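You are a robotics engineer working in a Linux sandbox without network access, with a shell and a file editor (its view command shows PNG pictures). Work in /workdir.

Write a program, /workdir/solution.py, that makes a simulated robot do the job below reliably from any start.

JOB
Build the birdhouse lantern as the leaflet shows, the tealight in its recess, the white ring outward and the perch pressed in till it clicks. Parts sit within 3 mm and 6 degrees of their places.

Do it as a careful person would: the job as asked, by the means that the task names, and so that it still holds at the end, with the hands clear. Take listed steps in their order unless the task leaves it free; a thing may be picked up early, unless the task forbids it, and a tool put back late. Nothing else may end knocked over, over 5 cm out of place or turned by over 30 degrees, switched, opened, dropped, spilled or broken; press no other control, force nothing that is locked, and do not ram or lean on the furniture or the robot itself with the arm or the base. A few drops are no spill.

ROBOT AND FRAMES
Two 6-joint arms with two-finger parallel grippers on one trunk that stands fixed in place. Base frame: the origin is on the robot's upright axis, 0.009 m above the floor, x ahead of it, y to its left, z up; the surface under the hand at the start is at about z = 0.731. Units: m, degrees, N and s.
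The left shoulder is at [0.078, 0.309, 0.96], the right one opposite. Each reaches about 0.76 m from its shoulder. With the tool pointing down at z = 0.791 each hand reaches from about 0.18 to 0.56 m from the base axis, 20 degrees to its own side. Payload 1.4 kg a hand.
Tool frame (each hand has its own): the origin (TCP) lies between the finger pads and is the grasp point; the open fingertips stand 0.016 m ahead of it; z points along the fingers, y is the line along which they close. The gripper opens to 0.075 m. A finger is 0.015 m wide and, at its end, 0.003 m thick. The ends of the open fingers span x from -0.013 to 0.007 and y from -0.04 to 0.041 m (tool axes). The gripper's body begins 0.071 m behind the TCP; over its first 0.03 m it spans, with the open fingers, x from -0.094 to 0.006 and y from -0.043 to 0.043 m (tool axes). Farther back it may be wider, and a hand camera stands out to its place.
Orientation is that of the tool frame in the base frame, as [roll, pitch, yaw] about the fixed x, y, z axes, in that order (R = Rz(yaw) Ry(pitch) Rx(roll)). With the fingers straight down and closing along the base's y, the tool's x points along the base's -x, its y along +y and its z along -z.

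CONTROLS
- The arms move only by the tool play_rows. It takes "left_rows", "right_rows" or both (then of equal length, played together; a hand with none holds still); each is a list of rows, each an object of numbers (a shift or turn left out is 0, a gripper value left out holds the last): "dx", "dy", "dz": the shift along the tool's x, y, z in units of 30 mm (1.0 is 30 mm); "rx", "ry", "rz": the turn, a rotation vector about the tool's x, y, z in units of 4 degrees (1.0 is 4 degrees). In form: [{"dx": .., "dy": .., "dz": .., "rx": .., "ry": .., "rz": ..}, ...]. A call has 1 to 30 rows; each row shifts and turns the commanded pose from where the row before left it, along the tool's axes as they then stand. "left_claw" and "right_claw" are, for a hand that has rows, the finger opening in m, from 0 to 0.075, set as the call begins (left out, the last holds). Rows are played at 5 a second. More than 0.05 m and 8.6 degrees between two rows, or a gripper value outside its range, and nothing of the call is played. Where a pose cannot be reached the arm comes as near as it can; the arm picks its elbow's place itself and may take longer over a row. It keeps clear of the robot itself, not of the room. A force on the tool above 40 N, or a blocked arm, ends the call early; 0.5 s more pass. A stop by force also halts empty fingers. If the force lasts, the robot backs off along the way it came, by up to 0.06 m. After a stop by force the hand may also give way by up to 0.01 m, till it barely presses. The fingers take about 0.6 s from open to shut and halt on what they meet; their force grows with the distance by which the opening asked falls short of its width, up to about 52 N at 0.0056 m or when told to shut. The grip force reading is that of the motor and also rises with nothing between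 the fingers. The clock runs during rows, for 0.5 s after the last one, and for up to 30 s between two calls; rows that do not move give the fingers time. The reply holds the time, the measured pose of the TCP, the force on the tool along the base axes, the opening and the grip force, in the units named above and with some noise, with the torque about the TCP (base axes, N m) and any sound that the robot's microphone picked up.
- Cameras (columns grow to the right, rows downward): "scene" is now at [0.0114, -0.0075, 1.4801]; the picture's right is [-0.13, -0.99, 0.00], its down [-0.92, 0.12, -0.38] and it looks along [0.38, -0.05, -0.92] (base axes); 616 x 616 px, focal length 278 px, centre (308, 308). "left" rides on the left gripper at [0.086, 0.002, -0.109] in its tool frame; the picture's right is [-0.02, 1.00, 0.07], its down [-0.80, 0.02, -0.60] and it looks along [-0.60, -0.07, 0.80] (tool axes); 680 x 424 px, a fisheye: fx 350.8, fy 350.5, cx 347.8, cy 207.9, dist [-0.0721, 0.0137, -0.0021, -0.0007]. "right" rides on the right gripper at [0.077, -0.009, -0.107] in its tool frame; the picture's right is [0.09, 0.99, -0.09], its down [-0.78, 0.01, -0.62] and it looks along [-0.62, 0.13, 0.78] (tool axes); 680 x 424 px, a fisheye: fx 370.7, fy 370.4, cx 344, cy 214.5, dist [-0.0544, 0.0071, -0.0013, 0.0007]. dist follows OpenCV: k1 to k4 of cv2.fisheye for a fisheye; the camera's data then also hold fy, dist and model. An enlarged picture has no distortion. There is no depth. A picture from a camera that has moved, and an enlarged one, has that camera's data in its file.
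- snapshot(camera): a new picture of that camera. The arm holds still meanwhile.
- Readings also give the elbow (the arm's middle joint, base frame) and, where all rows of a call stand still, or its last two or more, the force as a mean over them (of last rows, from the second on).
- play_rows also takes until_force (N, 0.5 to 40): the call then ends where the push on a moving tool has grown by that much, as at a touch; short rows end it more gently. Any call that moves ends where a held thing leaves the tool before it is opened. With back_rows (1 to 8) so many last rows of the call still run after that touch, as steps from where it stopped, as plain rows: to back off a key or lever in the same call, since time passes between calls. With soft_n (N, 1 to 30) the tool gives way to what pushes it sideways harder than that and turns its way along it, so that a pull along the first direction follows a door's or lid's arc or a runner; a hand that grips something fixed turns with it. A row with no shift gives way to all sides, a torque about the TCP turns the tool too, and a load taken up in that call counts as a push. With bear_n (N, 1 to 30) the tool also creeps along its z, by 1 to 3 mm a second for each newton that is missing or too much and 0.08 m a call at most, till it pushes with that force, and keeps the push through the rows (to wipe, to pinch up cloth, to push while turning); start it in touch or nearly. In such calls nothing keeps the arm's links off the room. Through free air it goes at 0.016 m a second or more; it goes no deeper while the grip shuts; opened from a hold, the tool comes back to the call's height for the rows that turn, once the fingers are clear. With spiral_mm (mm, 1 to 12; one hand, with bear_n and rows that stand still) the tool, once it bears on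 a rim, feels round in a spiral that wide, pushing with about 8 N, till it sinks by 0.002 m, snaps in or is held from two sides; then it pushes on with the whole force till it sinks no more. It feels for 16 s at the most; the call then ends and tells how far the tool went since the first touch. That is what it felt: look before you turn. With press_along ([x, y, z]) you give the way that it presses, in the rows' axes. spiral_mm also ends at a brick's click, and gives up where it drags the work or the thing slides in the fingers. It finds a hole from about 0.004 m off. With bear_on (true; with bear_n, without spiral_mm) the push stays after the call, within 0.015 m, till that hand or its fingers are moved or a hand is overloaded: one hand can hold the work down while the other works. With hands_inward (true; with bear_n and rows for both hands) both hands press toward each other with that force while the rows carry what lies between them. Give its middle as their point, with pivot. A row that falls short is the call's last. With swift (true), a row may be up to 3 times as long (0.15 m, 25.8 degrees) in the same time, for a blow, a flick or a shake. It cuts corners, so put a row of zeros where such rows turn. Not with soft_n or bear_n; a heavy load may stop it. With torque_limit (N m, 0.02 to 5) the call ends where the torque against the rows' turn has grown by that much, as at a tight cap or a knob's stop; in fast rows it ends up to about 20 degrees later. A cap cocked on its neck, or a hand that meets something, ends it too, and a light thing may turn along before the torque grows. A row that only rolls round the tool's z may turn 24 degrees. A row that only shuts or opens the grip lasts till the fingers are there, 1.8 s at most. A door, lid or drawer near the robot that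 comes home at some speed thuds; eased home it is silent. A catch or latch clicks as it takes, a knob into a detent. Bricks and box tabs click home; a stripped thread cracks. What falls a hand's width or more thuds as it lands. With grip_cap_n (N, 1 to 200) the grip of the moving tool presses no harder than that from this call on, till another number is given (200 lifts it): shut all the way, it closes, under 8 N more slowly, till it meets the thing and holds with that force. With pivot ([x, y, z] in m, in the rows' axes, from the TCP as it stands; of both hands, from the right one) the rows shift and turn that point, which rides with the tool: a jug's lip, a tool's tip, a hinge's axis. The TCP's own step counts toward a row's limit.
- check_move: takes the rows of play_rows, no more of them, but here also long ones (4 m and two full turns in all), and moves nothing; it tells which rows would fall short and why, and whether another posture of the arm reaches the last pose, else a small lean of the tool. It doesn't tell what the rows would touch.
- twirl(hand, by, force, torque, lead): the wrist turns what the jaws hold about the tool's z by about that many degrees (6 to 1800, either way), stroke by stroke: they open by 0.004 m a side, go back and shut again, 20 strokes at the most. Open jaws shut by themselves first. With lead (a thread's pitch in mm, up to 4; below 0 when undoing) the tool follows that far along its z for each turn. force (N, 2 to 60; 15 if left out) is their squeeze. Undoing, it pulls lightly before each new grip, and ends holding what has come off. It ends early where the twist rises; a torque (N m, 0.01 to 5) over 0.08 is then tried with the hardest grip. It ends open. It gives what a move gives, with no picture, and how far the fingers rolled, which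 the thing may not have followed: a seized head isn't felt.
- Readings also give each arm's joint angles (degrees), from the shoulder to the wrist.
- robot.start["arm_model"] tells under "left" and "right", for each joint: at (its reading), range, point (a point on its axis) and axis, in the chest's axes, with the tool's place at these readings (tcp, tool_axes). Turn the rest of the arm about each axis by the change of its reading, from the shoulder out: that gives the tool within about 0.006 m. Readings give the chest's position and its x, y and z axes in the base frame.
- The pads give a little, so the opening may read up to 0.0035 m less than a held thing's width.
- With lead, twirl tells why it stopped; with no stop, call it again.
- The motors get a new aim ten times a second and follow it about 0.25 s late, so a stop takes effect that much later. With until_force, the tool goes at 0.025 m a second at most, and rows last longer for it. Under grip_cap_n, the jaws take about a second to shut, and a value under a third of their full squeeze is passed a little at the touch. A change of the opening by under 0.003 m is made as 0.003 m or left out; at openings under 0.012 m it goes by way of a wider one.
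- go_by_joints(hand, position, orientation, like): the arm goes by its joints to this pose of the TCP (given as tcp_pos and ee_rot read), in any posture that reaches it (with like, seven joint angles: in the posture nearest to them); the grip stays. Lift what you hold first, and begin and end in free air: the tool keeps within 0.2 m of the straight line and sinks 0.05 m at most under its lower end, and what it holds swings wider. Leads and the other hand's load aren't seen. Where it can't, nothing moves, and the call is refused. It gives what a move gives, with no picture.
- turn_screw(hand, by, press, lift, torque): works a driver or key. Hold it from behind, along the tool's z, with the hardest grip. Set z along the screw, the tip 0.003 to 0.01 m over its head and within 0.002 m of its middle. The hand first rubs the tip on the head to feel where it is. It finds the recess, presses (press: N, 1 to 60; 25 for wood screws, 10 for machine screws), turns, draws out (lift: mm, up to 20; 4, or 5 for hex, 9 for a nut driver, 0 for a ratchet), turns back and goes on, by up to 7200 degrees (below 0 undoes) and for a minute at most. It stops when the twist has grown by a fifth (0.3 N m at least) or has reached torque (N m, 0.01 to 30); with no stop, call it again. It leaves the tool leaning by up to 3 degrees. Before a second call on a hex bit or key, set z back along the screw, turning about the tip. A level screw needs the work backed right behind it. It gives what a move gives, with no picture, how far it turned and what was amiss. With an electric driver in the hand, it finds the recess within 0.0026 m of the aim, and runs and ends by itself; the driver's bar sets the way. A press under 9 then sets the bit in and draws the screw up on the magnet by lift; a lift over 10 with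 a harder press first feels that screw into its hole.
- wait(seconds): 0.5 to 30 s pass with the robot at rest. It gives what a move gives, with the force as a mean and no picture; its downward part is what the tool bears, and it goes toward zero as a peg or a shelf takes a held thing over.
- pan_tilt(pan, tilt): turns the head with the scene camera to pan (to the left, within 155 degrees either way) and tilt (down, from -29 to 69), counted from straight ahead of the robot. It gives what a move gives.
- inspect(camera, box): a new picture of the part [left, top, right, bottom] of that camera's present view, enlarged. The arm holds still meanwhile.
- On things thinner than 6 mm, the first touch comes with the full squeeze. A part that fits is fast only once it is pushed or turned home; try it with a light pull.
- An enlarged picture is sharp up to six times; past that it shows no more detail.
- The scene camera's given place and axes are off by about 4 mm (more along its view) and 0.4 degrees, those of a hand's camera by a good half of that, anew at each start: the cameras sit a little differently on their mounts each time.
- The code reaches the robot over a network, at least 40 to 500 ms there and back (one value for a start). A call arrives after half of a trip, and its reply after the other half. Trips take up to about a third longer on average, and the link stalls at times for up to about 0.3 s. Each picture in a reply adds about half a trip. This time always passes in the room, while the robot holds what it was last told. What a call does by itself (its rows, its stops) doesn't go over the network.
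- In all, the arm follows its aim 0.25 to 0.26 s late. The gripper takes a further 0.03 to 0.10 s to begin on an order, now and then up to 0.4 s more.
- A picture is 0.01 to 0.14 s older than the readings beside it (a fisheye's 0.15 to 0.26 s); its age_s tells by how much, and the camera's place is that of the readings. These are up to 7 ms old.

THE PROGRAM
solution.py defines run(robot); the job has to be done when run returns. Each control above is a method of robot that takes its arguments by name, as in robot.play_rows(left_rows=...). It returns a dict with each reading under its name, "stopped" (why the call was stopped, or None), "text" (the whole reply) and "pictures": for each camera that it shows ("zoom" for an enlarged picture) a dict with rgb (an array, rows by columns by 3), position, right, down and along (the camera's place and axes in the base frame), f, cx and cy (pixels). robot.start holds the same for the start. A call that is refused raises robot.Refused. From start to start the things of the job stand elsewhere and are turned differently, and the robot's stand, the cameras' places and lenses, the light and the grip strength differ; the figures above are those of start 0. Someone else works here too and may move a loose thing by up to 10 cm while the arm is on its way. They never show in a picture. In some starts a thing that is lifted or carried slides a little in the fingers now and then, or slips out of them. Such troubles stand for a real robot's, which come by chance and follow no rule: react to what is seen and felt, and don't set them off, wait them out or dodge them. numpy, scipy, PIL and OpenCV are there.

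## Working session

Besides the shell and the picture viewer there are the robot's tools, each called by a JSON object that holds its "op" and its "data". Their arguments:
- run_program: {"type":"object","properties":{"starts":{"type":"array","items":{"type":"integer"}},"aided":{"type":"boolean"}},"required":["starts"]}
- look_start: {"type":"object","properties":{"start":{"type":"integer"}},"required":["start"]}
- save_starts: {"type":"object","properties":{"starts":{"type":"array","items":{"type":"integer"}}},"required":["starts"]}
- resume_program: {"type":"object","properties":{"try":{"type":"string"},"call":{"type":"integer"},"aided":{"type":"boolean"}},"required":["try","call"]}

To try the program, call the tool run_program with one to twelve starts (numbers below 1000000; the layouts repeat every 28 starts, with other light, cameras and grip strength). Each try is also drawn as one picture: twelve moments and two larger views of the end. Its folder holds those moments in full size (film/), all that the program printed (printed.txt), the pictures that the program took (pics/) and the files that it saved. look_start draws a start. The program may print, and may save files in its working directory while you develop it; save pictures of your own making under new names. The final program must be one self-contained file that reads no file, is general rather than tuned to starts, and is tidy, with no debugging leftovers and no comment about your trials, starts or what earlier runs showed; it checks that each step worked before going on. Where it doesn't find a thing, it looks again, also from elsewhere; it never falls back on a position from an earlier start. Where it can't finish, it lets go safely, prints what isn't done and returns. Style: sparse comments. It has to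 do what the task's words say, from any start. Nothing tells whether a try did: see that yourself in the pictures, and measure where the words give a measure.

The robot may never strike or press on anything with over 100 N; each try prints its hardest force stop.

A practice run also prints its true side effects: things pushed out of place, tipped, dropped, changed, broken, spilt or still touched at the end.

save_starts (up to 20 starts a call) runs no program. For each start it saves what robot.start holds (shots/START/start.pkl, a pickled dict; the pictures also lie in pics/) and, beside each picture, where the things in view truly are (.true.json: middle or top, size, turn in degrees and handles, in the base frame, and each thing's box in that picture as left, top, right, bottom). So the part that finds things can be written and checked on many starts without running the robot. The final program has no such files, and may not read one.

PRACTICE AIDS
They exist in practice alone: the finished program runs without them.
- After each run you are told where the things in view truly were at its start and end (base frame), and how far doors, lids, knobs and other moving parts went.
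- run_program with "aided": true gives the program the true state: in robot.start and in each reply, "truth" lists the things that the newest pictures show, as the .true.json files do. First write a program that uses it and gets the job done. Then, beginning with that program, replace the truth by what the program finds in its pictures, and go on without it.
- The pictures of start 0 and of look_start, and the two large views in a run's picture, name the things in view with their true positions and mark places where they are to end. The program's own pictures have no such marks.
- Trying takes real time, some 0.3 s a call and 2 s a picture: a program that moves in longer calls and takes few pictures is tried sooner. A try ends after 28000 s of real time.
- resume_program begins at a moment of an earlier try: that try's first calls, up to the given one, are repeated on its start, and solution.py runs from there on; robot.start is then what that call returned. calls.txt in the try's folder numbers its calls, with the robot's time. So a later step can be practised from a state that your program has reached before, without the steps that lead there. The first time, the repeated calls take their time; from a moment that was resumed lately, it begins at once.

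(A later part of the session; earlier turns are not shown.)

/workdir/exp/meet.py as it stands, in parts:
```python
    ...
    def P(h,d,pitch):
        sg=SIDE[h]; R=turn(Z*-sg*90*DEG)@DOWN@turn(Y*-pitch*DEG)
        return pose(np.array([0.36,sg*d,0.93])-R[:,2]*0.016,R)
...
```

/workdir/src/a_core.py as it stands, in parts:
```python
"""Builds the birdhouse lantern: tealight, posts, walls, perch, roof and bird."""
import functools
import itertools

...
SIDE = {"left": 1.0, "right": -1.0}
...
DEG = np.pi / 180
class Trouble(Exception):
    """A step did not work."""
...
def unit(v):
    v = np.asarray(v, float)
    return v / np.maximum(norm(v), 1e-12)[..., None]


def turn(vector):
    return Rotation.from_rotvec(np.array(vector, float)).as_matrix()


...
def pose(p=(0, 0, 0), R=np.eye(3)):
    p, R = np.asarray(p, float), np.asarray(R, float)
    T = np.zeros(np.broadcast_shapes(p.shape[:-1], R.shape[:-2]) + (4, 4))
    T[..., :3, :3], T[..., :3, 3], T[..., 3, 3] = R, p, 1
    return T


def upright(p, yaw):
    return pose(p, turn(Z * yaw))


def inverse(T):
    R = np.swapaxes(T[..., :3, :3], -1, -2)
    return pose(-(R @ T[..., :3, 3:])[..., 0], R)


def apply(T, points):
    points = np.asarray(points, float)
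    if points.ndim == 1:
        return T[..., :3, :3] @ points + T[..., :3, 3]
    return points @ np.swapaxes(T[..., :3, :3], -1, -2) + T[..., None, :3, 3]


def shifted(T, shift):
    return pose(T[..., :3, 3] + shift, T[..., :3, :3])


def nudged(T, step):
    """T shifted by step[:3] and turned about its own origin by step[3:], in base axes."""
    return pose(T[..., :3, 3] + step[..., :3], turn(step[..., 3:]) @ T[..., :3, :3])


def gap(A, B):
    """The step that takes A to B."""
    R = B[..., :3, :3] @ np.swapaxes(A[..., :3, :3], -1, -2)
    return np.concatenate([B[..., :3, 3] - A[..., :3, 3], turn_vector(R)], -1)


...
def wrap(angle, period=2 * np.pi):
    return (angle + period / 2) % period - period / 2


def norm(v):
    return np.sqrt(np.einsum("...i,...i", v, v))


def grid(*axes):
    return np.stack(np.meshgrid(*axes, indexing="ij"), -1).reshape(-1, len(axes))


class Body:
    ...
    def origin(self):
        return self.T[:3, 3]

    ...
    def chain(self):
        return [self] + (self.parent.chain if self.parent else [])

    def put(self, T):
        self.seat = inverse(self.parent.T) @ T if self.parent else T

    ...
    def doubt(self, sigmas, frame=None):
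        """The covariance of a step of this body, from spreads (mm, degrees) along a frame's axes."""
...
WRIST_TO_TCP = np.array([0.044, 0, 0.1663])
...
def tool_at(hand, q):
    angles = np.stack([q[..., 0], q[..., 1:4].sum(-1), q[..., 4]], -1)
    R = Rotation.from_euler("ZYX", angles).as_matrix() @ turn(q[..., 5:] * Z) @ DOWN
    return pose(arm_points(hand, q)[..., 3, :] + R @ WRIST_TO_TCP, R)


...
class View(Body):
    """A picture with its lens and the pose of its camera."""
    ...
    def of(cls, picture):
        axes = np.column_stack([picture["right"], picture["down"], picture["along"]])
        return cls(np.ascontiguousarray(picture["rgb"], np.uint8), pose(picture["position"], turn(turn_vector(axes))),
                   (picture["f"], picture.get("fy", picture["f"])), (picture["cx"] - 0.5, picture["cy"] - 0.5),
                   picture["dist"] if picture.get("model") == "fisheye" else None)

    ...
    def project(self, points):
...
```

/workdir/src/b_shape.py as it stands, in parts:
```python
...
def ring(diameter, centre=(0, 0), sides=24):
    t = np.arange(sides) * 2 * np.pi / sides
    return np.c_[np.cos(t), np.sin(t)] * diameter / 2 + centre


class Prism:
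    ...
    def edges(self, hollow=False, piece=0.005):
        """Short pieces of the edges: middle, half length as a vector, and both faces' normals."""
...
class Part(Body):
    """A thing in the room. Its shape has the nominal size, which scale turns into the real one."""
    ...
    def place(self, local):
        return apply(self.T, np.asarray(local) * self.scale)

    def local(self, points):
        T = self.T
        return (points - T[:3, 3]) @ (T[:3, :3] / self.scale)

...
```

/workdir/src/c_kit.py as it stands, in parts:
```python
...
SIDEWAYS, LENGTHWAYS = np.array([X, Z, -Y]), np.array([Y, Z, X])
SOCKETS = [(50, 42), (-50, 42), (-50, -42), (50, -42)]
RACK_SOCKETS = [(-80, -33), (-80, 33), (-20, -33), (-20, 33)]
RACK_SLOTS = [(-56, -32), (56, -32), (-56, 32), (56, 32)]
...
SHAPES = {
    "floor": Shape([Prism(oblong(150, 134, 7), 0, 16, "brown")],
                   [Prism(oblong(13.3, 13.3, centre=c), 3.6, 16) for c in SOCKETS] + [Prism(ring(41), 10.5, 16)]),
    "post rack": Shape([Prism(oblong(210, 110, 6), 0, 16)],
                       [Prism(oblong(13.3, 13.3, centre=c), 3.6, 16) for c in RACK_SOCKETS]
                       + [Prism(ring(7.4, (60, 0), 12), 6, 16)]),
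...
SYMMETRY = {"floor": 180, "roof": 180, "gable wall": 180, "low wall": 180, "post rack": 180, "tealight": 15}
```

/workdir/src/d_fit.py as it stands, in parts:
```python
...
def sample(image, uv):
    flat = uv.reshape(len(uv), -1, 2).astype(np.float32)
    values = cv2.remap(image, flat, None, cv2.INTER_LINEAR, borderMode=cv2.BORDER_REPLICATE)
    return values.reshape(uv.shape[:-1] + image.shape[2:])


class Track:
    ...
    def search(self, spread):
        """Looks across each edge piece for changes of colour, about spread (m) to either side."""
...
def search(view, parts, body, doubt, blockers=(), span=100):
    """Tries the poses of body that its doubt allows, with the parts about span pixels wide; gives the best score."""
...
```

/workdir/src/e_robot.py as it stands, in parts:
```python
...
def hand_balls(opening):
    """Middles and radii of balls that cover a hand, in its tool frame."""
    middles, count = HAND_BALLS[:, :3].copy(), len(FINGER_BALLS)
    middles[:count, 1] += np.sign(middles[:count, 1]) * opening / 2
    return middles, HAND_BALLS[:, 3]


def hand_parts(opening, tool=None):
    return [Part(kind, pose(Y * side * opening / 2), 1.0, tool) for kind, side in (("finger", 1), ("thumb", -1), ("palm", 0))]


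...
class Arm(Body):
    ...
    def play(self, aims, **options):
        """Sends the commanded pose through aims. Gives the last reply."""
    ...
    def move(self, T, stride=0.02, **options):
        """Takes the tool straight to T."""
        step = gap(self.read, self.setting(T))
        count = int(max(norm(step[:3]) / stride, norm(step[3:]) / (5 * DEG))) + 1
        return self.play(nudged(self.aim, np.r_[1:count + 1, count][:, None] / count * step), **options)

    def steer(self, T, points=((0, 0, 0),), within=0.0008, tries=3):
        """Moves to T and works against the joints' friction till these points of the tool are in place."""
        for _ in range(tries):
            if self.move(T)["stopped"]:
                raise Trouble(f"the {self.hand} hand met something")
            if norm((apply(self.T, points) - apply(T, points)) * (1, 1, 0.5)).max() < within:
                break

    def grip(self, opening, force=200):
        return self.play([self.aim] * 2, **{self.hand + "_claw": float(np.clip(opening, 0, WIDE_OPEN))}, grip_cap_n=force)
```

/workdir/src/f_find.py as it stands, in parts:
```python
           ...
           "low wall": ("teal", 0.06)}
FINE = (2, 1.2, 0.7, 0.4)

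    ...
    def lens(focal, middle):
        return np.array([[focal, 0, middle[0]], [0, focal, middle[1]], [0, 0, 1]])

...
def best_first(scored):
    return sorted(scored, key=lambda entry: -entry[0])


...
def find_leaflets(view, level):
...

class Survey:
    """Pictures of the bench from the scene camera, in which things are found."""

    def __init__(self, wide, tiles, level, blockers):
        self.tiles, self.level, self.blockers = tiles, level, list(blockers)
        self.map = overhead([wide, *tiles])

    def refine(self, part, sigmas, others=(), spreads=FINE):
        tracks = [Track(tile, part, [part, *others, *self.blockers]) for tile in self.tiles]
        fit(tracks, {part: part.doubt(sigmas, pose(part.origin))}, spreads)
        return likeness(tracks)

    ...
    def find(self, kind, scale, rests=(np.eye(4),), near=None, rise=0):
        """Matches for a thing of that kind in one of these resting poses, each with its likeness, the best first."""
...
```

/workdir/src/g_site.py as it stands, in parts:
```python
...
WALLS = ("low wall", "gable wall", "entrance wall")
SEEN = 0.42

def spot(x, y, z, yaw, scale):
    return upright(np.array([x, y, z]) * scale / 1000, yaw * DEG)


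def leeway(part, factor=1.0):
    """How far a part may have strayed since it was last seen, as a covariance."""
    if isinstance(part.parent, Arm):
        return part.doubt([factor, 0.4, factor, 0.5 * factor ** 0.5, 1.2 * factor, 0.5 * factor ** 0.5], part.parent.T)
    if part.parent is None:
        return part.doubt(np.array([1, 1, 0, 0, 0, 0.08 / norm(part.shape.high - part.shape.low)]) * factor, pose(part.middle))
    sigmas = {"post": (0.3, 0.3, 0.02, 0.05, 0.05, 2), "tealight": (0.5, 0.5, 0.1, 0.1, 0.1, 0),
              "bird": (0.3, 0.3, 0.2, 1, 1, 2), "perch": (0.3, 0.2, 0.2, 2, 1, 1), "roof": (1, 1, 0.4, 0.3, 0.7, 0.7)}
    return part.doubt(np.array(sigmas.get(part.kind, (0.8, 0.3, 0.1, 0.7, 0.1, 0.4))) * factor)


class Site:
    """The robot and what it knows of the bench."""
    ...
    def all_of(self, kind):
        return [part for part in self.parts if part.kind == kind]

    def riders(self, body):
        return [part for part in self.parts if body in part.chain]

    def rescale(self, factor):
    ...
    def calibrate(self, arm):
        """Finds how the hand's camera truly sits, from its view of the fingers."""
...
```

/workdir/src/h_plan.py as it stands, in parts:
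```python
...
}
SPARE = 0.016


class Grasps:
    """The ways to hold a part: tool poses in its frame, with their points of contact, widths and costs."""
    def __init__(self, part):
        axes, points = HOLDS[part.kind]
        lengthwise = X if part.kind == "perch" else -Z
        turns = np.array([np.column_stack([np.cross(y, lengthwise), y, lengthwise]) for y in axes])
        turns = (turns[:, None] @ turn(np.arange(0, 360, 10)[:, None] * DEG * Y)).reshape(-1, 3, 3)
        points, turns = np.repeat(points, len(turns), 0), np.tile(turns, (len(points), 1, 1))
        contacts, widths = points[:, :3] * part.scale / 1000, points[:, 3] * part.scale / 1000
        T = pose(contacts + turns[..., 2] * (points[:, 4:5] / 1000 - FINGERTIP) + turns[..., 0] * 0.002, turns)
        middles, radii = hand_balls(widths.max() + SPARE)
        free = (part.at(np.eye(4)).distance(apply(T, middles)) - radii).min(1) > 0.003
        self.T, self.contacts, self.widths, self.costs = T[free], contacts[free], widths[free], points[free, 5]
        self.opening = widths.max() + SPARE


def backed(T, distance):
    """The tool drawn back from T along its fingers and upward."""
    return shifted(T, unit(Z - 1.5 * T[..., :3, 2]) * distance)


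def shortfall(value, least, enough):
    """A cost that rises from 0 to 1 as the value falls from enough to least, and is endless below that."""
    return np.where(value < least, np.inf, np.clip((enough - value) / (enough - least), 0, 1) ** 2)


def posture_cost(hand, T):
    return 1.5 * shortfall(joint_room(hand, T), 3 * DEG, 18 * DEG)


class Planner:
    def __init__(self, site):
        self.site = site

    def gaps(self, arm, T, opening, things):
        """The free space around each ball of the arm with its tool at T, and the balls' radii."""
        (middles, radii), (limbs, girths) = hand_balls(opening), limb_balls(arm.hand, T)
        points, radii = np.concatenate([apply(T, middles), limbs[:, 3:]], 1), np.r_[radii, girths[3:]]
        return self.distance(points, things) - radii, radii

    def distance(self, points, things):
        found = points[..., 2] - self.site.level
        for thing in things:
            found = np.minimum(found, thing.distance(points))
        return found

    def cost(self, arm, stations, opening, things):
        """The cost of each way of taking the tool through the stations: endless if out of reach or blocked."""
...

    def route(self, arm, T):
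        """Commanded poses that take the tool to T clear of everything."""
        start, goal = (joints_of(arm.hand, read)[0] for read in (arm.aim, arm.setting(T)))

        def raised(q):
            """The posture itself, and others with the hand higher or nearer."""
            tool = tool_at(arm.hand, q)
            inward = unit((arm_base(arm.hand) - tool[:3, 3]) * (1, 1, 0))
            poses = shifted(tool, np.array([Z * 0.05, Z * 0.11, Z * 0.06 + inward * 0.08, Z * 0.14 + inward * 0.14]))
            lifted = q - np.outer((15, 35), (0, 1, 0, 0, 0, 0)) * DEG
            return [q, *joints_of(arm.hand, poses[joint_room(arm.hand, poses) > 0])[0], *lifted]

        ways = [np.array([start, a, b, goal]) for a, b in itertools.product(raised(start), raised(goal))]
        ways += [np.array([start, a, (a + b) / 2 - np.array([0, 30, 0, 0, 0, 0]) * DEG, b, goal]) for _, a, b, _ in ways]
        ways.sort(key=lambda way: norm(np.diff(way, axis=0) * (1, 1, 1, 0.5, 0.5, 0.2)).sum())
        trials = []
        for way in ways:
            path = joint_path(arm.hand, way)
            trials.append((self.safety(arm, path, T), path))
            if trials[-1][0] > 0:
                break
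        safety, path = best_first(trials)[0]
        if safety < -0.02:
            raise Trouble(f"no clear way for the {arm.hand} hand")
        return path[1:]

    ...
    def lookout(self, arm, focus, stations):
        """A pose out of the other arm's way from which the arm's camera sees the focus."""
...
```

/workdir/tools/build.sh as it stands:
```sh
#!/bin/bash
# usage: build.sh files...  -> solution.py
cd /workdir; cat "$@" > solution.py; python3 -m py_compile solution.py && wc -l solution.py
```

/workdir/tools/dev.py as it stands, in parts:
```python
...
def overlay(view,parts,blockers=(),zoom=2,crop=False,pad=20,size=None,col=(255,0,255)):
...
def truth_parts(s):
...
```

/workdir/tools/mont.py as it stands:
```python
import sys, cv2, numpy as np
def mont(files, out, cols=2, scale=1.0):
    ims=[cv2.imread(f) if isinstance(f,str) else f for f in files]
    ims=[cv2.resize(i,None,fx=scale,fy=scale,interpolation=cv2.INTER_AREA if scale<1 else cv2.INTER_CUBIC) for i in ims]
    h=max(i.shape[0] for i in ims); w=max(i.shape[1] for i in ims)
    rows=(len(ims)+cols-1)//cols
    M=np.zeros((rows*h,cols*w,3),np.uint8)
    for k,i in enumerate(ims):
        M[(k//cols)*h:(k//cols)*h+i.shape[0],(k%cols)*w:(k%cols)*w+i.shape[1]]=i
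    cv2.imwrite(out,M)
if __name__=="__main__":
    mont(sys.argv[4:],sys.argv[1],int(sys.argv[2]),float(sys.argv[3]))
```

```bash
cd /workdir && python3 - <<'E'
p='src/h_plan.py'; s=open(p).read()
s=s.replace('''SPARE = 0.016
''','''SPARE, STANDOFF = 0.016, 0.045
# how deep each part goes into its place (mm), and how far it may slide home by itself (m)
DEPTHS = {"tealight": 5.5, "post": 11, "low wall": 80, "gable wall": 80, "entrance wall": 80, "perch": 7, "roof": 14, "bird": 10}
SLIDES = {"low wall": (0, 0.01, 0.02, 0.03), "gable wall": (0, 0.01, 0.02, 0.03), "entrance wall": (0, 0.01, 0.02, 0.03),
          "tealight": (0, 0.003)}
''')
s=s.replace('''class Planner:
''','''def drawn_out(seat, distance):
    """The pose of a part that is this far short of its seat."""
    return shifted(seat.T, (-seat.T[:3, 0] if seat.kind == "perch" else Z) * distance)


def depth_of(part):
    return DEPTHS[part.kind] * part.scale / 1000


def skewed(T, centre, angle):
    return pose(centre, turn(Z * angle)) @ shifted(T, -centre)


@dataclasses.dataclass
class Plan:
    """How a part gets to its seat: the arm that picks it up, the grasps in turn, and where it changes hands."""

    cost: float
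    part: Part = None
    grasps: Grasps = None
    arm: Arm = None
    holds: tuple = ()
    meetings: tuple = ()
    skew: float = 0.0
    seat: Part = None
    slide: float = 0.0


class Planner:
''')
s=s.replace('''    def route(self, arm, T):''','''    def picks(self, arm, part, grasps):
        """For each grasp, the cost of picking the part up with it, and the skew that brings it into reach."""
        costs, skews = np.full(len(grasps.T), np.inf), np.zeros(len(grasps.T))
        if isinstance(part.parent, Arm):
            costs[-1] = 0 if part.parent is arm else np.inf
            return costs, skews
        for skew in sorted(range(-35, 36, 5), key=abs) if part.kind != "tealight" else [0]:
            extra = abs(skew) / 4
            k = np.flatnonzero((costs > extra) & (extra < costs.min() + 4))
            T = skewed(part.T @ grasps.T[k], apply(part.T, grasps.contacts[k]), skew * DEG)
            cost = extra + grasps.costs[k] + self.cost(arm, [T, backed(T, 0.02), backed(T, STANDOFF), shifted(T, Z * 0.025)],
                                                       grasps.opening + abs(skew) * 0.001, self.site.things)
            better = cost < costs[k]
            costs[k[better]], skews[k[better]] = cost[better], skew * DEG
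        return costs, skews

    def places(self, arm, seats, grasps, things):
        """For each grasp, the cost of putting the part in the best of the seats, that seat, and how far it slides."""
        ways = list(itertools.product(seats, SLIDES.get(seats[0].kind, (0,))))
        costs = np.full((len(ways), len(grasps.T)), np.inf)
        for cost, (seat, slide) in zip(costs, ways):
            k = np.flatnonzero(costs.min(0) > 60 * slide + 0.3)
            T, above = (drawn_out(seat, d) @ grasps.T[k] for d in (slide, depth_of(seat) + 0.015))
            sight = unit(seat.origin - apply(T, arm.lens.seat[:3, 3]))
            cost[k] = (self.cost(arm, [T, above, backed(T, 0.035)], grasps.opening - 0.004, things) + 60 * slide
                       + shortfall(norm(sight[:, :2]), -0.1, 0.35) + 0.6 * (1 + T[:, 2, 2]))
        return costs.min(0), [ways[k] for k in costs.argmin(0)]

    @functools.cache
    def meeting_poses(self, hand):
        side = SIDE[hand]
        x, y, z, heading, dip, roll = grid((0.32, 0.4), (0,), (0.96, 1.03), np.arange(20, 140, 20) * DEG * -side,
                                           np.arange(-20, 61, 20) * DEG, np.arange(0, 360, 30) * DEG).T
        T = pose(np.c_[x, y, z], Rotation.from_euler("ZYZ", np.c_[heading, np.pi / 2 + dip, roll]).as_matrix())
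        return T[(posture_cost(hand, T) < 0.5) & (apply(T, -WRIST_TO_TCP)[:, 1] * side > 0.07)]

    def handover(self, giver, grasps, first, second):
        """The cost of handing the part from one grasp to the other, and the giving tool's pose for it."""
        taker, across = giver.other, inverse(grasps.T[first]) @ grasps.T[second]
        T = self.meeting_poses(giver.hand)
        cost = posture_cost(giver.hand, T) + posture_cost(taker.hand, T @ across)
        cost[apply(T @ across, -WRIST_TO_TCP)[:, 1] * SIDE[taker.hand] < 0.07] = np.inf
        T = T[np.argsort(cost)[:min(12, np.isfinite(cost).sum())]]
        things = [thing for thing in self.site.things if not isinstance(thing.parent, Arm)]
        cost = sum(self.cost(arm, [tool, tool @ pose(-Z * STANDOFF)], grasps.opening, things)
                   for arm, tool in ((giver, T), (taker, T @ across)))
        return (cost.min(), T[cost.argmin()]) if len(T) else (np.inf, None)

    def plan(self, part, grasps, picks, places, limit=np.inf):
        """The cheapest way to the seat, with the part changing hands twice at the most."""
        best = Plan(limit)
        for changes, arm in itertools.product(range(3), self.site.arms):
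            (first, skews), (last, ways) = picks[arm], places[arm.other if changes == 1 else arm]
            for cost, holds in grasps.chains(first + 3.5 * changes, last, changes, best.cost):
                if cost > best.cost - 0.2:
                    break
                meetings = [self.handover(giver, grasps, *pair) for giver, pair in zip((arm, arm.other), zip(holds, holds[1:]))]
                cost += sum(extra for extra, _ in meetings)
                if cost < best.cost:
                    best = Plan(cost, part, grasps, arm, holds, [T for _, T in meetings], skews[holds[0]], *ways[holds[-1]])
        return best

    def plans(self, parts, seat_groups):
        """A table of plans for taking each of these like parts to each group of seats."""
        grasps, arms = Grasps(parts[0]), self.site.arms
        things = [thing for thing in self.site.things if [thing] != parts]
        picks = [{arm: self.picks(arm, part, grasps) for arm in arms} for part in parts]
        places = [{arm: self.places(arm, seats, grasps, things) for arm in arms} for seats in seat_groups]
        return [[self.plan(part, grasps, pick, place) for place in places] for part, pick in zip(parts, picks)]

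    def route(self, arm, T):''')
s=s.replace('''        self.opening = widths.max() + SPARE
''','''        self.opening = widths.max() + SPARE
        if isinstance(part.parent, Arm):
            self.T[-1] = inverse(part.seat)
            self.contacts[-1] = apply(self.T[-1], Z * 0.008)

    def clashes(self, first, second):
        """The cost of two hands on the part at once, for each pair of these grasps."""
        across = inverse(self.T[first])[:, None] @ self.T[second]
        apart = norm(self.contacts[first][:, None] - self.contacts[second])
        cost = np.where((across[..., 2, 2] < 0.3) & (apart > 0.018), 0.0, np.inf)
        (middles, radii), hand = hand_balls(self.opening), hand_parts(self.opening)
        for T in (across, inverse(across)):
            k = np.isfinite(cost)
            gaps = np.min([part.distance(apply(T[k], middles), 0.06) for part in hand], 0) - radii
            cost[k] += shortfall(gaps.min(1), 0.004, 0.016)
        return cost

    def chains(self, first, last, changes, limit):
        """Promising sequences of grasps with their costs, given the costs of starting and of ending with each."""
        if not changes:
            return [((first + last).min(), [(first + last).argmin()])]
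        if first.min() + last.min() >= limit:
            return []
        a, b = (np.argsort(c)[:min(np.isfinite(c).sum(), 60 // changes ** 2)] for c in (first, last + self.costs))
        if changes == 1:
            stages, cost = (a, b), first[a, None] + self.clashes(a, b)
        else:
            m = np.arange(0, len(self.T), 2)
            stages = (a, m, b)
            cost = (first[a, None] + self.clashes(a, m) + self.costs[m])[..., None] + self.clashes(m, b)
        cost = cost + (last + self.costs)[b]
        order = np.argsort(cost, axis=None)[np.arange(30) ** 2 // 3 % cost.size]
        return [(cost.flat[k], [stage[i] for stage, i in zip(stages, np.unravel_index(k, cost.shape))]) for k in order[1:]]
''')
open(p,'w').write(s)
p='src/a_core.py'; s=open(p).read(); s=s.replace("import functools\n","import dataclasses\nimport functools\n"); open(p,'w').write(s)
E
cat > src/i_job.py <<'E'


# ---------------------------------------------------------------- the job

TIPS = {"post": [(0, 0, -11)], "low wall": [(-34, 0, 0), (34, 0, 0)], "gable wall": [(-42, 0, 0), (42, 0, 0)],
        "entrance wall": [(-42, 0, 0), (42, 0, 0)], "roof": [(0, -42, 51), (0, 42, 51)], "perch": [(7, 0, 0)]}


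def tips_of(part):
    """The points of a part that go into its place first."""
    return np.array(TIPS.get(part.kind, [(0, 0, 0)])) * part.scale / 1000


class Job:
    def __init__(self, robot):
        self.site = Site(robot)
        self.planner = Planner(self.site)
        self.floor, self.front = None, 1

    # ---- where things belong

    def seats(self, kind):
        """The places for parts of that kind, each as the group of its equally good seats."""
        front, parent = self.front, self.floor
        spots = {
            "tealight": [[(0, 0, 10.5, yaw) for yaw in range(0, 360, 45)]],
            "post": [[(x, y, 16, 180 + 90 * k)] for k, (x, y) in enumerate(SOCKETS)],
            "low wall": [[(x, 0, 16, yaw) for yaw in (90, -90)] for x in (50, -50)],
            "entrance wall": [[(0, 42 * front, 16, 90 + 90 * front)]],
            "gable wall": [[(0, -42 * front, 16, yaw) for yaw in (0, 180)]],
            "perch": [[(0, 44 * front, 52, -90 * front)]],
            "roof": [[(0, 0, 88.8, yaw) for yaw in (0, 180)]],
            "bird": [[(0, 0, 150.8, 90 + 90 * front)]],
        }[kind]
        rolls = pose(R=turn(np.arange(0, 360, 60 if kind == "perch" else 360)[:, None] * DEG * X))
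        return [[Part(kind, spot(*place, parent.scale) @ roll, parent.scale, parent) for place in group for roll in rolls]
                for group in spots]

    def house(self):
        return self.site.riders(self.floor)

    # ---- moving

    def travel(self, arm, T):
        if norm(gap(arm.T, T)) > 0.002:
            if arm.play(self.planner.route(arm, T))["stopped"]:
                raise Trouble(f"the {arm.hand} arm met something on its way")
            arm.aim = nudged(arm.aim, 0.3 * gap(arm.aim, arm.read))

    def make_way(self, arm, focus, stations):
        """Sends the other hand to where it can watch the focus while this one goes through the stations."""
        self.travel(arm.other, self.planner.lookout(arm.other, focus, np.array([arm.T, *stations])))

    def take(self, arm, part, grasps, k, skew=0.0):
        """Brings the open fingers round the part and shuts them."""
        def goal():
            return skewed(part.T @ grasps.T[k], apply(part.T, grasps.contacts[k]), skew)

        held = isinstance(part.parent, Arm)
        around_it = [part] if held else self.site.riders(part.chain[-1])
        arm.grip(grasps.opening + abs(skew) * 0.057)
        self.travel(arm, goal() @ pose(-Z * STANDOFF) if held else backed(goal(), STANDOFF))
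        if self.site.look(around_it, self.site.arms if held else [arm], not held, [part]).get(part, 0) < SEEN:
            raise Trouble(f"the {part.kind} is not where it was")
        arm.move(goal() @ pose(-Z * 0.03) if held else backed(goal(), 0.03))
        arm.steer(goal())
        arm.grip(0, 4 if abs(skew) > 6 * DEG else 200)
        if arm.opening < max(grasps.widths[k] - 0.0045, 0.0004):
            raise Trouble(f"the fingers missed the {part.kind}")
        if held:
            part.parent.load = None
        arm.load, part.parent, part.seat = part, arm, inverse(grasps.T[k])

    def fetch(self, plan):
        """Picks the part up and passes it on as planned. Gives the arm that then holds it."""
        arm, part, grasps = plan.arm, plan.part, plan.grasps
        if part.parent is not arm:
            self.make_way(arm, self.floor.middle, [part.T @ grasps.T[plan.holds[0]]] + [plan.seat.T @ grasps.T[plan.holds[0]]] * (not plan.meetings))
            self.take(arm, part, grasps, plan.holds[0], plan.skew)
            arm.move(shifted(arm.T, Z * 0.025), 0.007)
            arm.grip(0)
            self.check_hold(arm)
        for k, meeting in zip(plan.holds[1:], plan.meetings):
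            self.make_way(arm, meeting[:3, 3], [meeting])
            self.travel(arm, meeting)
            self.take(arm.other, part, grasps, k)
            arm.grip(grasps.opening)
            arm.move(arm.T @ pose(-Z * STANDOFF))
            arm = arm.other
            self.check_hold(arm)
        return arm

    def check_hold(self, arm):
        part = arm.load
        if self.site.look([part], [arm], False, [part]).get(part, 1) < SEEN * 0.6:
            raise Trouble(f"the {part.kind} is no longer in the hand")

    def aim_for(self, seat):
        """Sets a wall's seat between the grooves as the posts truly stand."""
        if seat.kind in WALLS:
            posts = [part for part in self.house() if part.kind == "post"]
            grooves = np.concatenate([post.place([(0.008, 0, 0.08), (0, 0.008, 0.08)]) for post in posts])
            a, b = (grooves[norm(grooves - tip).argmin()] for tip in apply(seat.T, tips_of(seat)))
            seat.put(upright((a + b) / 2 - Z * depth_of(seat), np.arctan2(*(b - a)[1::-1])))

    def insert(self, arm, seat, slide):
        part, depth = arm.load, depth_of(seat)

        def tool(height):
            return drawn_out(seat, height) @ inverse(part.seat)

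        def look(scene=False):
            """Looks again and gives how far the part is short of its seat."""
            self.site.look([*self.house(), part], self.site.arms, scene, [part])
            self.aim_for(seat)
            miss = apply(part.T, tips_of(part)) - apply(seat.T, tips_of(part))
            print('   miss', ((miss @ seat.T[:3, :3] - Z * depth) * 1000).round(2).tolist(), (gap(seat.T, part.T)[3:] / DEG).round(1), arm.force)
            return miss[:, 2].max()

        self.make_way(arm, seat.middle, [tool(0), tool(depth + 0.015)])
        self.travel(arm, tool(depth + 0.02))
        look(True)
        for offset in np.array([(0, 0, 0), (0, 0, 0), (1, 0, 0), (-1, 0, 0), (0, 1, 0), (0, -1, 0)]) * 0.0007:
            arm.steer(tool(depth + 0.004), apply(part.seat, tips_of(part)))
            look(True)
            arm.steer(shifted(tool(depth + 0.002), offset), apply(part.seat, tips_of(part)), 0.0003, 6)
            arm.move(shifted(tool(depth - 0.004), offset), 0.003)
            if look() < depth - 0.002:
                break
        else:
            raise Trouble(f"the {part.kind} does not go in")
        arm.move(tool(slide), 0.008, until_force=22)
        look()

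    def release(self, arm, seat, opening):
        part = arm.load
        arm.grip(opening)
        arm.load, part.parent, part.seat = None, seat.parent, seat.seat
        arm.move(backed(arm.T, 0.035))
        seen = self.site.look(self.house(), self.site.arms, False, [part])
        print('   placed', seen.get(part), (gap(seat.T, part.T) * np.repeat([1000, 1 / DEG], 3)).round(1))

    def next_plan(self, kind):
        loose = [part for part in self.site.all_of(kind) if self.floor not in part.chain]
        free = [group for group in self.seats(kind)
                if all(norm(part.origin - group[0].origin) > 0.01 for part in self.house() if part.kind == kind)]
        table = self.planner.plans([p for p in loose if isinstance(p.parent, Arm)] or loose, free)
        matchings = [[row[k] for row, k in zip(table, order)] for order in itertools.permutations(range(len(free)), len(table))]
        plan = min(min(matchings, key=lambda plans: sum(min(p.cost, 15) for p in plans)), key=lambda p: p.cost)
        if not np.isfinite(plan.cost):
            raise Trouble(f"the {kind} is out of reach")
        return plan

    def put_in(self, kind):
        plan = self.next_plan(kind)
        arm = self.fetch(plan)
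        self.insert(arm, plan.seat, plan.slide)
        self.release(arm, plan.seat, plan.grasps.opening - 0.004)

    # ---- the first look round

    def park(self):
        for arm in self.site.arms:
            self.travel(arm, tool_at(arm.hand, np.array([82 * SIDE[arm.hand], -20, 18, -20, 0, 0]) * DEG))

    def take_stock(self):
        site = self.site
        self.park()
        survey = site.survey()
        site.leaflets = find_leaflets(survey.wide, site.level)
        survey.blockers += site.leaflets
        site.parts = survey.kit()
        self.floor, site.scale = site.parts[0], site.parts[0].scale
E
cat >> src/f_find.py <<'E'

    def best_of(self, options, sigmas, others=()):
        return best_first((self.refine(part, sigmas, others), part) for part in options)[0]

    def post_rack(self, scale):
        """The rack and its posts, each turned as its grooves show."""
        found = []
        for (_, match), yaw in itertools.product(self.find("post rack", scale), (0, np.pi)):
            rack = match.at(match.T @ upright(0 * Z, yaw))
            posts = [Part("post", spot(x, y, 16, 0, scale), scale, rack) for x, y in RACK_SOCKETS]
            found.append((np.mean([self.refine(post, [1, 1, 0, 0, 0, 4], [rack, *posts]) for post in posts]), rack, posts))
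        score, rack, posts = best_first(found)[0]
        for post in posts:
            others = [rack, *(p for p in posts if p is not post)]
            turns = [post.at(post.T @ upright(0 * Z, k * np.pi / 2)) for k in range(4)]
            post.put(self.best_of(turns, [0.3, 0.3, 0.5, 0, 0, 2], others)[1].T)
        return score, [rack, *posts]

    def wall_rack(self, scale):
        """The rack and its walls, the entrance wall turned as its white ring shows."""
        found = []
        for (_, gable), (x, y) in itertools.product(self.find("gable wall", scale, [pose(Z * 0.005)])[:2], RACK_SLOTS):
            rack = Part("wall rack", gable.T @ inverse(spot(x, y, 5, 0, scale)), scale)
            order = (("gable wall", x, y), ("entrance wall", -x, y), ("low wall", x, -y), ("low wall", -x, -y))
            parts = [rack] + [Part(kind, spot(a, b, 5, 0, scale), scale, rack) for kind, a, b in order]
            found.append((search(self.map, parts, rack, rack.doubt([8, 8, 0, 0, 0, 4], gable.T), parts, 130), parts))
        parts = best_first(found)[0][1]
        self.refine(parts[0], [3, 3, 0, 0, 0, 2], parts)
        for wall in parts[1:]:
            search(self.map, [wall], wall, wall.doubt([4, 0.3, 0, 3, 0, 0.5]), parts)
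        score = np.mean([self.refine(wall, [2, 0.4, 0, 2, 0, 0.7], parts) for wall in parts[1:]])
        if parts[2].local(self.map.origin)[1] > 0:
            parts[2].seat = parts[2].seat @ HALF_TURN
        if not shows_ring(self.map, parts[2]):
            parts[2].seat = parts[2].seat @ HALF_TURN
        return score, parts

    def kit(self):
        """All of the kit, the floor first."""
        eye = self.map.origin
        score, floor = self.find("floor", 1.0, rise=35)[0]
        floor.rescale((eye[2] - self.level) / (eye[2] - floor.origin[2]), eye)
        parts, scores = [floor], {"floor": score}
        for kind in ("roof", "wall rack", "post rack", "bird", "perch", "tealight"):
            if kind.endswith("rack"):
                scores[kind], group = self.wall_rack(floor.scale) if kind == "wall rack" else self.post_rack(floor.scale)
            else:
                scores[kind], *group = self.find(kind, floor.scale, resting(kind, floor.scale)[:1])[0]
            parts += group
            self.blockers += group
        self.scores = scores
        return parts
E
python3 - <<'E'
p='/workdir/src/f_find.py'; s=open(p).read()
s=s.replace('''class Survey:''','''def resting(kind, scale):
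    """The poses in which a part can lie on the bench, the usual one first."""
    R = turn(np.array(RESTS[kind]) * DEG)
    ends = SHAPES[kind].edges[:, 0] + np.array([1, -1])[:, None, None] * SHAPES[kind].edges[:, 1]
    return pose(-(ends.reshape(-1, 3) @ R[:, 2].T).min(0)[:, None] * Z * scale, R)


def shows_ring(view, wall):
    """Whether the wall's front face, as it is placed, shows white round the entrance."""
    band = wall.place(np.c_[ring(34, (0, 76))[1:12], np.full(11, 2.5)] @ SIDEWAYS / 1000)
    colours = sample(view.rgb, view.project(band)[None])[0]
    return np.median(colours.min(1) / (colours.max(1) + 1.0)) > 0.55


class Survey:''')
s=s.replace('''FINE = (''','''FLAT = [(90, 0, 0), (-90, 0, 0)]
RESTS = {"floor": [(0, 0, 0)], "post rack": [(0, 0, 0)], "roof": [(0, 0, 0), *FLAT], "bird": [(0, 0, 0), *FLAT], "perch": [(0, 0, 0)],
         "tealight": [(0, 0, 0)], "post": [(0, 0, 0), *FLAT, (0, 90, 0), (0, -90, 0)], "low wall": FLAT[:1],
         "gable wall": FLAT[:1], "entrance wall": FLAT}
HALF_TURN = np.diag([-1.0, -1, 1, 1])
FINE = (''')
s=s.replace("self.tiles, self.level, self.blockers = tiles, level, list(blockers)","self.wide, self.tiles, self.level, self.blockers = wide, tiles, level, list(blockers)")
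s=s.replace("part.doubt(sigmas, pose(part.origin))}, spreads)","part.doubt(sigmas, None if part.parent else pose(part.middle))}, spreads)")
open(p,'w').write(s)
p='/workdir/src/g_site.py'; s=open(p).read()
a=s.index('def spot('); b=s.index('def leeway'); sp=s[a:b]; s=s[:a]+s[b:]; open(p,'w').write(s)
open('/workdir/src/c_kit.py','a').write('\n\n'+sp.rstrip()+'\n')
E
cat > tmp/surv.py <<'E'
exec(open('/workdir/tools/dev.py').read())
ims=[]
for f in sys.argv[1:]:
    s=int(f.split('start')[1].split('/')[0]); d=pickle.load(open(f+'/data.pkl','rb')); P,sc,z0=truth_parts(s); w=View.of(d['scene']); t=time.time()
    L=find_leaflets(w,z0)
    S=Survey(w,[View.of(t) for t in d['tiles']],z0,[Part('plate',np.eye(4))]+L); ps=S.kit(); bad=[]
    for p in ps:
        q=min((q for q in P.values() if q.kind==p.kind),key=lambda q:norm(q.origin-p.origin)); g=gap(q.T,p.T); a=wrap(g[5]/DEG,{**SYMMETRY,'wall rack':180,'post rack':360}.get(p.kind,360))
        if norm(g[:3])>.02 or abs(a)>8: bad.append('%s %.0f/%.0f'%(p.kind,norm(g[:3])*1000,a))
    print(s,'%.3f'%(ps[0].scale/sc),*['%s %.2f'%(k[:4],v) for k,v in S.scores.items()],np.round([l.score for l in L],2),'%.0fs'%(time.time()-t),bad,flush=True)
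    pickle.dump((ps,L,z0),open(f'tmp/kit{s%28}.pkl','wb')) if 0 else None
    ims.append(overlay(w,ps+L,zoom=1)[60:430])
mont(ims,'tmp/a.png',3)
E
python3 tmp/surv.py runs/017_start*
```

```text
0 1.001 floo 0.99 roof 0.69 wall 0.75 post 0.75 bird 0.70 perc 0.94 teal 0.68 [0.64 0.62 0.43] 20s []
1 1.003 floo 0.98 roof 0.76 wall 0.79 post 0.74 bird 0.57 perc 0.94 teal 0.64 [0.6  0.48 0.42] 15s ['perch 330/68']
10 0.993 floo 0.99 roof 0.84 wall 0.74 post 0.73 bird 0.66 perc 0.95 teal 0.62 [0.57 0.55 0.42] 18s ['post 2/-91']
11 0.977 floo 0.99 roof 0.84 wall 0.85 post 0.83 bird 0.59 perc 0.92 teal 0.68 [0.53 0.47 0.37] 14s []Traceback (most recent call last):
  File "/workdir/tmp/surv.py", line 6, in <module>
    S=Survey(w,[View.of(t) for t in d['tiles']],z0,[Part('plate',np.eye(4))]+L); ps=S.kit(); bad=[]
                                                                                    ~~~~~^^
  File "/workdir/src/f_find.py", line 175, in kit
    scores[kind], *group = self.find(kind, floor.scale, resting(kind, floor.scale)[:1])[0]
                           ~~~~~~~~~~~~~~~~~~~~~~~~~~~~~~~~~~~~~~~~~~~~~~~~~~~~~~~~~~~~^^^
IndexError: list index out of range
```

```bash
cd /workdir && df -h . | tail -1; du -sh runs; cat > exp/hook.py <<'E'

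# ================================================================ dev hooks
import pickle, time, traceback, copyreg
np.set_printoptions(precision=4, suppress=True, linewidth=200)
def mm(g): return '[%.1f %.1f %.1f | %.1f %.1f %.1f]'%(*(g[:3]*1000),*(g[3:6]/DEG))
def freeze(o,memo):
    if isinstance(o,(Body,Errors,Site,Job,Planner)):
        if id(o) in memo: return memo[id(o)][0]
        d={'__c':type(o).__name__}; memo[id(o)]=(d,o)
        for k,v in o.__dict__.items():
            if k in('robot','colours','shape'): continue
            d[k]=cv2.imencode('.jpg',v,[1,96,cv2.IMWRITE_JPEG_SAMPLING_FACTOR,cv2.IMWRITE_JPEG_SAMPLING_FACTOR_444] if o.dist is None and o.f[0]>340 else [1,10])[1] if k=='rgb' else freeze(v,memo)
        return d
    if isinstance(o,(list,tuple)): return type(o)(freeze(v,memo) for v in o)
    return o
def thaw(d,memo,robot=None):
    if isinstance(d,dict) and '__c' in d:
        if id(d) in memo: return memo[id(d)]
        o=memo[id(d)]=object.__new__(globals()[d['__c']])
        for k,v in d.items():
            if k!='__c': setattr(o,k,thaw(v,memo,robot))
        if isinstance(o,View): View.__init__(o,cv2.imdecode(o.rgb,1),o.seat,o.f,o.centre,o.dist,o.parent)
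        if isinstance(o,Part): o.shape=SHAPES[o.kind]
        if isinstance(o,(Arm,Site)): o.robot=robot
        return o
    if isinstance(d,(list,tuple)): return type(d)(thaw(v,memo,robot) for v in d)
    return d
LOG={'n':0,'calls':0,'t0':time.time(),'job':None}
def wrap_method(cls,name,before=None,after=None):
    old=getattr(cls,name)
    def new(self,*a,**k):
        c=before(self,*a,**k) if before else None
        r=old(self,*a,**k)
        if after: after(self,r,c,*a,**k)
        return r
    setattr(cls,name,new)
def short(p): return p.kind[:3]+('R' if 'rack' in p.kind else '')+('*' if isinstance(p.parent,Arm) else '')
def hooks():
    def sb(s,*a,**k):
        LOG['n']+=1; pickle.dump(freeze((LOG['job'],a),{}),open('look%03d.pkl'%LOG['n'],'wb')); return [x.T for x in s.arms],{p:p.seat for p in s.parts}
    def sa(s,r,c,views,parts,unsure):
        print(' L%d c%d'%(LOG['n'],LOG['calls']),''.join(v.chain[-1].hand[0] if v.parent else 's' for v in views),' '.join('%s%.0f'%(short(p),q*100) for p,q in r.items()),
              *[x.hand[0]+mm(gap(T,x.T)) for x,T in zip(s.arms,c[0]) if norm(gap(T,x.T)[:3])>.0015],*[short(p)+mm(gap(c[1][p],p.seat)) for p in parts if p in c[1] and (p in unsure or norm(gap(c[1][p],p.seat)[:3])>.0012)])
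    wrap_method(Site,'study',sb,sa)
    wrap_method(Site,'register',None,lambda s,r,c,v,*a:r or print('  view dropped',v.chain[-1].hand if v.parent else 'scene'))
    def pa(s,p,c,*a):
        G=p.grasps.T[p.holds]; pit=lambda T:round(np.degrees(np.arctan2(-T[2,0],-T[2,2])))
        print('PLAN c%d t%.0f cpu%.0f'%(LOG['calls'],time.time()-LOG['t0'],time.process_time()),p.part.kind,'%.1f'%p.cost,p.arm.hand,(p.grasps.contacts[p.holds]*1000).round().tolist(),'pitch',pit(p.part.T@G[0]),pit(p.seat.T@G[-1]),'skew',round(p.skew/DEG),'slide',p.slide,(p.seat.seat[:2,3]*1000).round())
    wrap_method(Job,'next_plan',lambda s,*a:pickle.dump(freeze(s,{}),open('job%03d.pkl'%LOG['calls'],'wb')),pa)
    wrap_method(Job,'__init__',lambda s,*a:LOG.update(job=s))
class Spy:
    def __init__(self,robot): self.r=robot; self.start=robot.start; self.Refused=robot.Refused
    def __getattr__(self,n):
        def call(**k):
            r=getattr(self.r,n)(**k); LOG['calls']+=1
            odd=[l for l in r['text'].split('\n') if not l.startswith(('time','left_','right_','chest','head')) and l.strip()] if n=='play_rows' else []
            if r['stopped'] or odd: print('  !c%d'%LOG['calls'],r['stopped'],str(odd)[:200])
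            return r
        return call
E
cat > exp/t1.py <<'E'

def run(robot):
    hooks(); job=Job(Spy(robot))
    try:
        job.take_stock(); print([ (short(p),p.origin.round(3).tolist()) for p in job.site.parts][:3],job.site.scale)
        for arm in job.site.arms: job.site.calibrate(arm); print(mm(gap(np.eye(4),arm.mount.seat)))
        for kind in ['tealight']+['post']*4+['low wall']*2+['entrance wall','gable wall']:
            job.put_in(kind)
    except Exception: traceback.print_exc(file=__import__('sys').stdout)
    print('scale',job.site.scale,job.site.level)
E
cat > tmp/plan.py <<'E'
exec(open('/workdir/tools/dev.py').read())
def make_job(s):
    class R: start=pickle.load(open(f'shots/{s}/start.pkl','rb'))
    job=Job(R); P,sc,z0=truth_parts(s); site=job.site; site.parts=list(P.values()); site.scale=sc; site.level=z0; job.floor=P['floor']
    site.leaflets=find_leaflets(site.head,z0)
    return job
def text(p):
    G=p.grasps.T[p.holds]; pit=lambda T:round(np.degrees(np.arctan2(-T[2,0],-T[2,2])))
    return '%s:%s%s%.1f(%d,%d%s%s)'%(p.part.kind[:2],p.arm.hand[0],'>'*len(p.meetings),p.cost,pit(p.part.T@G[0]),pit(p.seat.T@G[-1]),' sk%d'%round(p.skew/DEG) if p.skew else '',' sl%d'%(p.slide*1000) if p.slide else '')
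if __name__=='__main__':
  for s in [int(a) for a in sys.argv[1:]] or range(28):
    job=make_job(s); out=[]; t=time.time()
    for kind in ['tealight']+['post']*4+['low wall']*2+['entrance wall','gable wall','perch','roof','bird']:
        try: p=job.next_plan(kind); out.append(text(p)); part,seat=p.part,p.seat
        except Trouble:
            out.append(kind[:2].upper()+':XXX'); part=[q for q in job.site.all_of(kind) if q.parent is not job.floor][0]
            seat=[g[0] for g in job.seats(kind) if all(norm(q.origin-g[0].origin)>.01 for q in job.house() if q.kind==kind)][0]
        part.parent,part.seat=seat.parent,seat.seat
    print(s,*out,'%.0fs'%(time.time()-t),flush=True)
E
python3 tmp/plan.py 0 1 19
```

```text
/dev/vda        252G  2.1G   80G   3% /
559M	runs
0 te:r0.2(10,10 sl3) po:l0.1(40,40) po:l0.5(40,40) po:l2.5(30,30 sk-5) po:r3.4(60,60 sk-5) lo:r0.0(0,0) lo:r0.0(0,0) en:r2.1(0,0) ga:r0.0(10,10) pe:r>12.4(-20,10) ro:l0.0(20,20) bi:r>8.8(50,50) 14s
1 te:l0.2(10,10 sl3) po:l0.0(0,0) po:l0.0(0,0) po:l0.0(0,0) po:l0.0(0,0) lo:r0.0(10,10) lo:l0.1(30,30) en:l3.7(-40,-40 sk5) ga:r2.4(30,30 sl10) pe:l0.7(0,0) ro:l0.7(0,0) bi:l0.0(10,10) 9s
19 te:l0.2(-10,-10 sl3) po:l-0.0(0,0) po:l-0.0(0,0) po:l0.0(0,0) po:l0.0(-10,-10) lo:r0.0(10,10) lo:r0.1(10,10) en:r2.3(0,0) ga:r0.3(20,20) pe:l6.0(-10,-10 sk15) ro:l0.7(0,0) bi:r0.0(10,10) 10s
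```

```bash
cd /workdir && tools/build.sh src/*.py exp/hook.py exp/t1.py
```

```text
1706 solution.py
```

{"op": "run_program", "data": {"starts": [19]}}

```text
start 19: the program ran to its end; ended at 58 s after 22 calls; force stops 0; side effects: none; picture: runs/019_start19/film.png
truly, at the start (base frame, m): birdhouse floor middle [0.273, 0.034, 0.742], turned -177.0 degrees; corner post middle [0.419, 0.256, 0.783], turned -89.0 degrees; corner post middle [0.483, 0.248, 0.783], turned -1.0 degrees; corner post middle [0.411, 0.197, 0.783], turned 178.0 degrees; corner post middle [0.476, 0.189, 0.783], turned 173.0 degrees; entrance wall middle [0.556, -0.139, 0.8], turned -103.0 degrees; low wall middle [0.494, -0.125, 0.778], turned 77.0 degrees; low wall middle [0.47, -0.233, 0.778], turned 77.0 degrees; gable wall middle [0.531, -0.247, 0.8], turned -103.0 degrees; roof middle [0.262, 0.232, 0.771], turned 88.0 degrees; wooden bird middle [0.4, -0.235, 0.758], turned 10.0 degrees; battery tealight middle [0.447, -0.017, 0.752], turned 122.0 degrees; perch middle [0.386, -0.095, 0.741], turned -98.0 degrees; napkin holder middle [0.366, -0.484, 0.748], turned -85.0 degrees; post rack middle [0.441, 0.174, 0.742], turned -97.0 degrees; warp roller middle [0.296, 0.398, 0.749], turned -17.0 degrees
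truly, at the end (base frame, m): birdhouse floor middle [0.273, 0.034, 0.742], turned -177.0 degrees; corner post middle [0.419, 0.256, 0.783], turned -89.0 degrees; corner post middle [0.483, 0.248, 0.783], turned -1.0 degrees; corner post middle [0.411, 0.197, 0.783], turned 178.0 degrees; corner post middle [0.476, 0.189, 0.783], turned 173.0 degrees; entrance wall middle [0.556, -0.139, 0.8], turned -103.0 degrees; low wall middle [0.494, -0.125, 0.778], turned 77.0 degrees; low wall middle [0.47, -0.233, 0.778], turned 77.0 degrees; gable wall middle [0.531, -0.247, 0.8], turned -103.0 degrees; roof middle [0.262, 0.232, 0.771], turned 88.0 degrees; wooden bird middle [0.4, -0.235, 0.758], turned 10.0 degrees; battery tealight middle [0.447, -0.017, 0.752], turned 122.0 degrees; perch middle [0.386, -0.095, 0.741], turned -98.0 degrees; warp roller middle [0.296, 0.398, 0.749], turned -17.0 degrees; spring comb middle [0.377, 0.43, 0.75], turned 5.0 degrees; warp roller middle [0.202, 0.441, 0.749], turned 13.0 degrees
  !c1 None ["left joints allow a turn about the tool's z of: [130.0, -130.0]"]
  !c2 None ["right joints allow a turn about the tool's z of: [130.0, -130.0]"]
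[('flo', [0.27, 0.038, 0.74]), ('roo', [0.26, 0.235, 0.74]), ('walR', [0.51, -0.18, 0.74])] 0.9761077938710989
  !c10 None ["left joints allow a turn about the tool's z of: [130.0, -130.0]"]
  !c12 None ["left joints allow a turn about the tool's z of: [130.0, -130.0]"]
[-3.2 0.8 0.6 | -0.2 0.2 -0.1]
  !c14 None ["right joints allow a turn about the tool's z of: [130.0, -130.0]"]
  !c16 None ["right joints allow a turn about the tool's z of: [130.0, -130.0]"]
[1.1 -0.0 -5.6 | 0.1 0.1 -0.0]
PLAN c17 t46 cpu22 tealight 0.2 left [[0.0, 0.0, 12.0]] pitch 0 0 skew 0 slide 0.003 [0. 0.]
  !c18 None ["right joints allow a turn about the tool's z of: [230.0, -20.0]"]
  !c19 None ["left joints allow a turn about the tool's z of: [130.0, -130.0]"]
  !c20 None ["left joints allow a turn about the tool's z of: [60.0, -180.0]"]
  view dropped scene
  view dropped left
 L1 c22 sl  tea[0.0 0.0 0.0 | 0.0 0.0 0.0]
Traceback (most recent call last):
  File "solution.py", line 1704, in run
    job.put_in(kind)
    ~~~~~~~~~~^^^^^^
  File "solution.py", line 1620, in put_in
    arm = self.fetch(plan)
  File "solution.py", line 1543, in fetch
    self.take(arm, part, grasps, plan.holds[0], plan.skew)
    ~~~~~~~~~^^^^^^^^^^^^^^^^^^^^^^^^^^^^^^^^^^^^^^^^^^^^^
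  File "solution.py", line 1528, in take
    raise Trouble(f"the {part.kind} is not where it was")
<run_path>.Trouble: the tealight is not where it was
scale 0.9761077938710989 0.74
```

```bash
cd /workdir; cat runs/019_start19/printed.txt | cut -c1-220 | head -120
```

```text
  !c1 None ["left joints allow a turn about the tool's z of: [130.0, -130.0]"]
  !c2 None ["right joints allow a turn about the tool's z of: [130.0, -130.0]"]
[('flo', [0.27, 0.038, 0.74]), ('roo', [0.26, 0.235, 0.74]), ('walR', [0.51, -0.18, 0.74])] 0.9761077938710989
  !c10 None ["left joints allow a turn about the tool's z of: [130.0, -130.0]"]
  !c12 None ["left joints allow a turn about the tool's z of: [130.0, -130.0]"]
[-3.2 0.8 0.6 | -0.2 0.2 -0.1]
  !c14 None ["right joints allow a turn about the tool's z of: [130.0, -130.0]"]
  !c16 None ["right joints allow a turn about the tool's z of: [130.0, -130.0]"]
[1.1 -0.0 -5.6 | 0.1 0.1 -0.0]
PLAN c17 t46 cpu22 tealight 0.2 left [[0.0, 0.0, 12.0]] pitch 0 0 skew 0 slide 0.003 [0. 0.]
  !c18 None ["right joints allow a turn about the tool's z of: [230.0, -20.0]"]
  !c19 None ["left joints allow a turn about the tool's z of: [130.0, -130.0]"]
  !c20 None ["left joints allow a turn about the tool's z of: [60.0, -180.0]"]
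  view dropped scene
  view dropped left
 L1 c22 sl  tea[0.0 0.0 0.0 | 0.0 0.0 0.0]
Traceback (most recent call last):
  File "solution.py", line 1704, in run
    job.put_in(kind)
    ~~~~~~~~~~^^^^^^
  File "solution.py", line 1620, in put_in
    arm = self.fetch(plan)
  File "solution.py", line 1543, in fetch
    self.take(arm, part, grasps, plan.holds[0], plan.skew)
    ~~~~~~~~~^^^^^^^^^^^^^^^^^^^^^^^^^^^^^^^^^^^^^^^^^^^^^
  File "solution.py", line 1528, in take
    raise Trouble(f"the {part.kind} is not where it was")
<run_path>.Trouble: the tealight is not where it was
scale 0.9761077938710989 0.74
```

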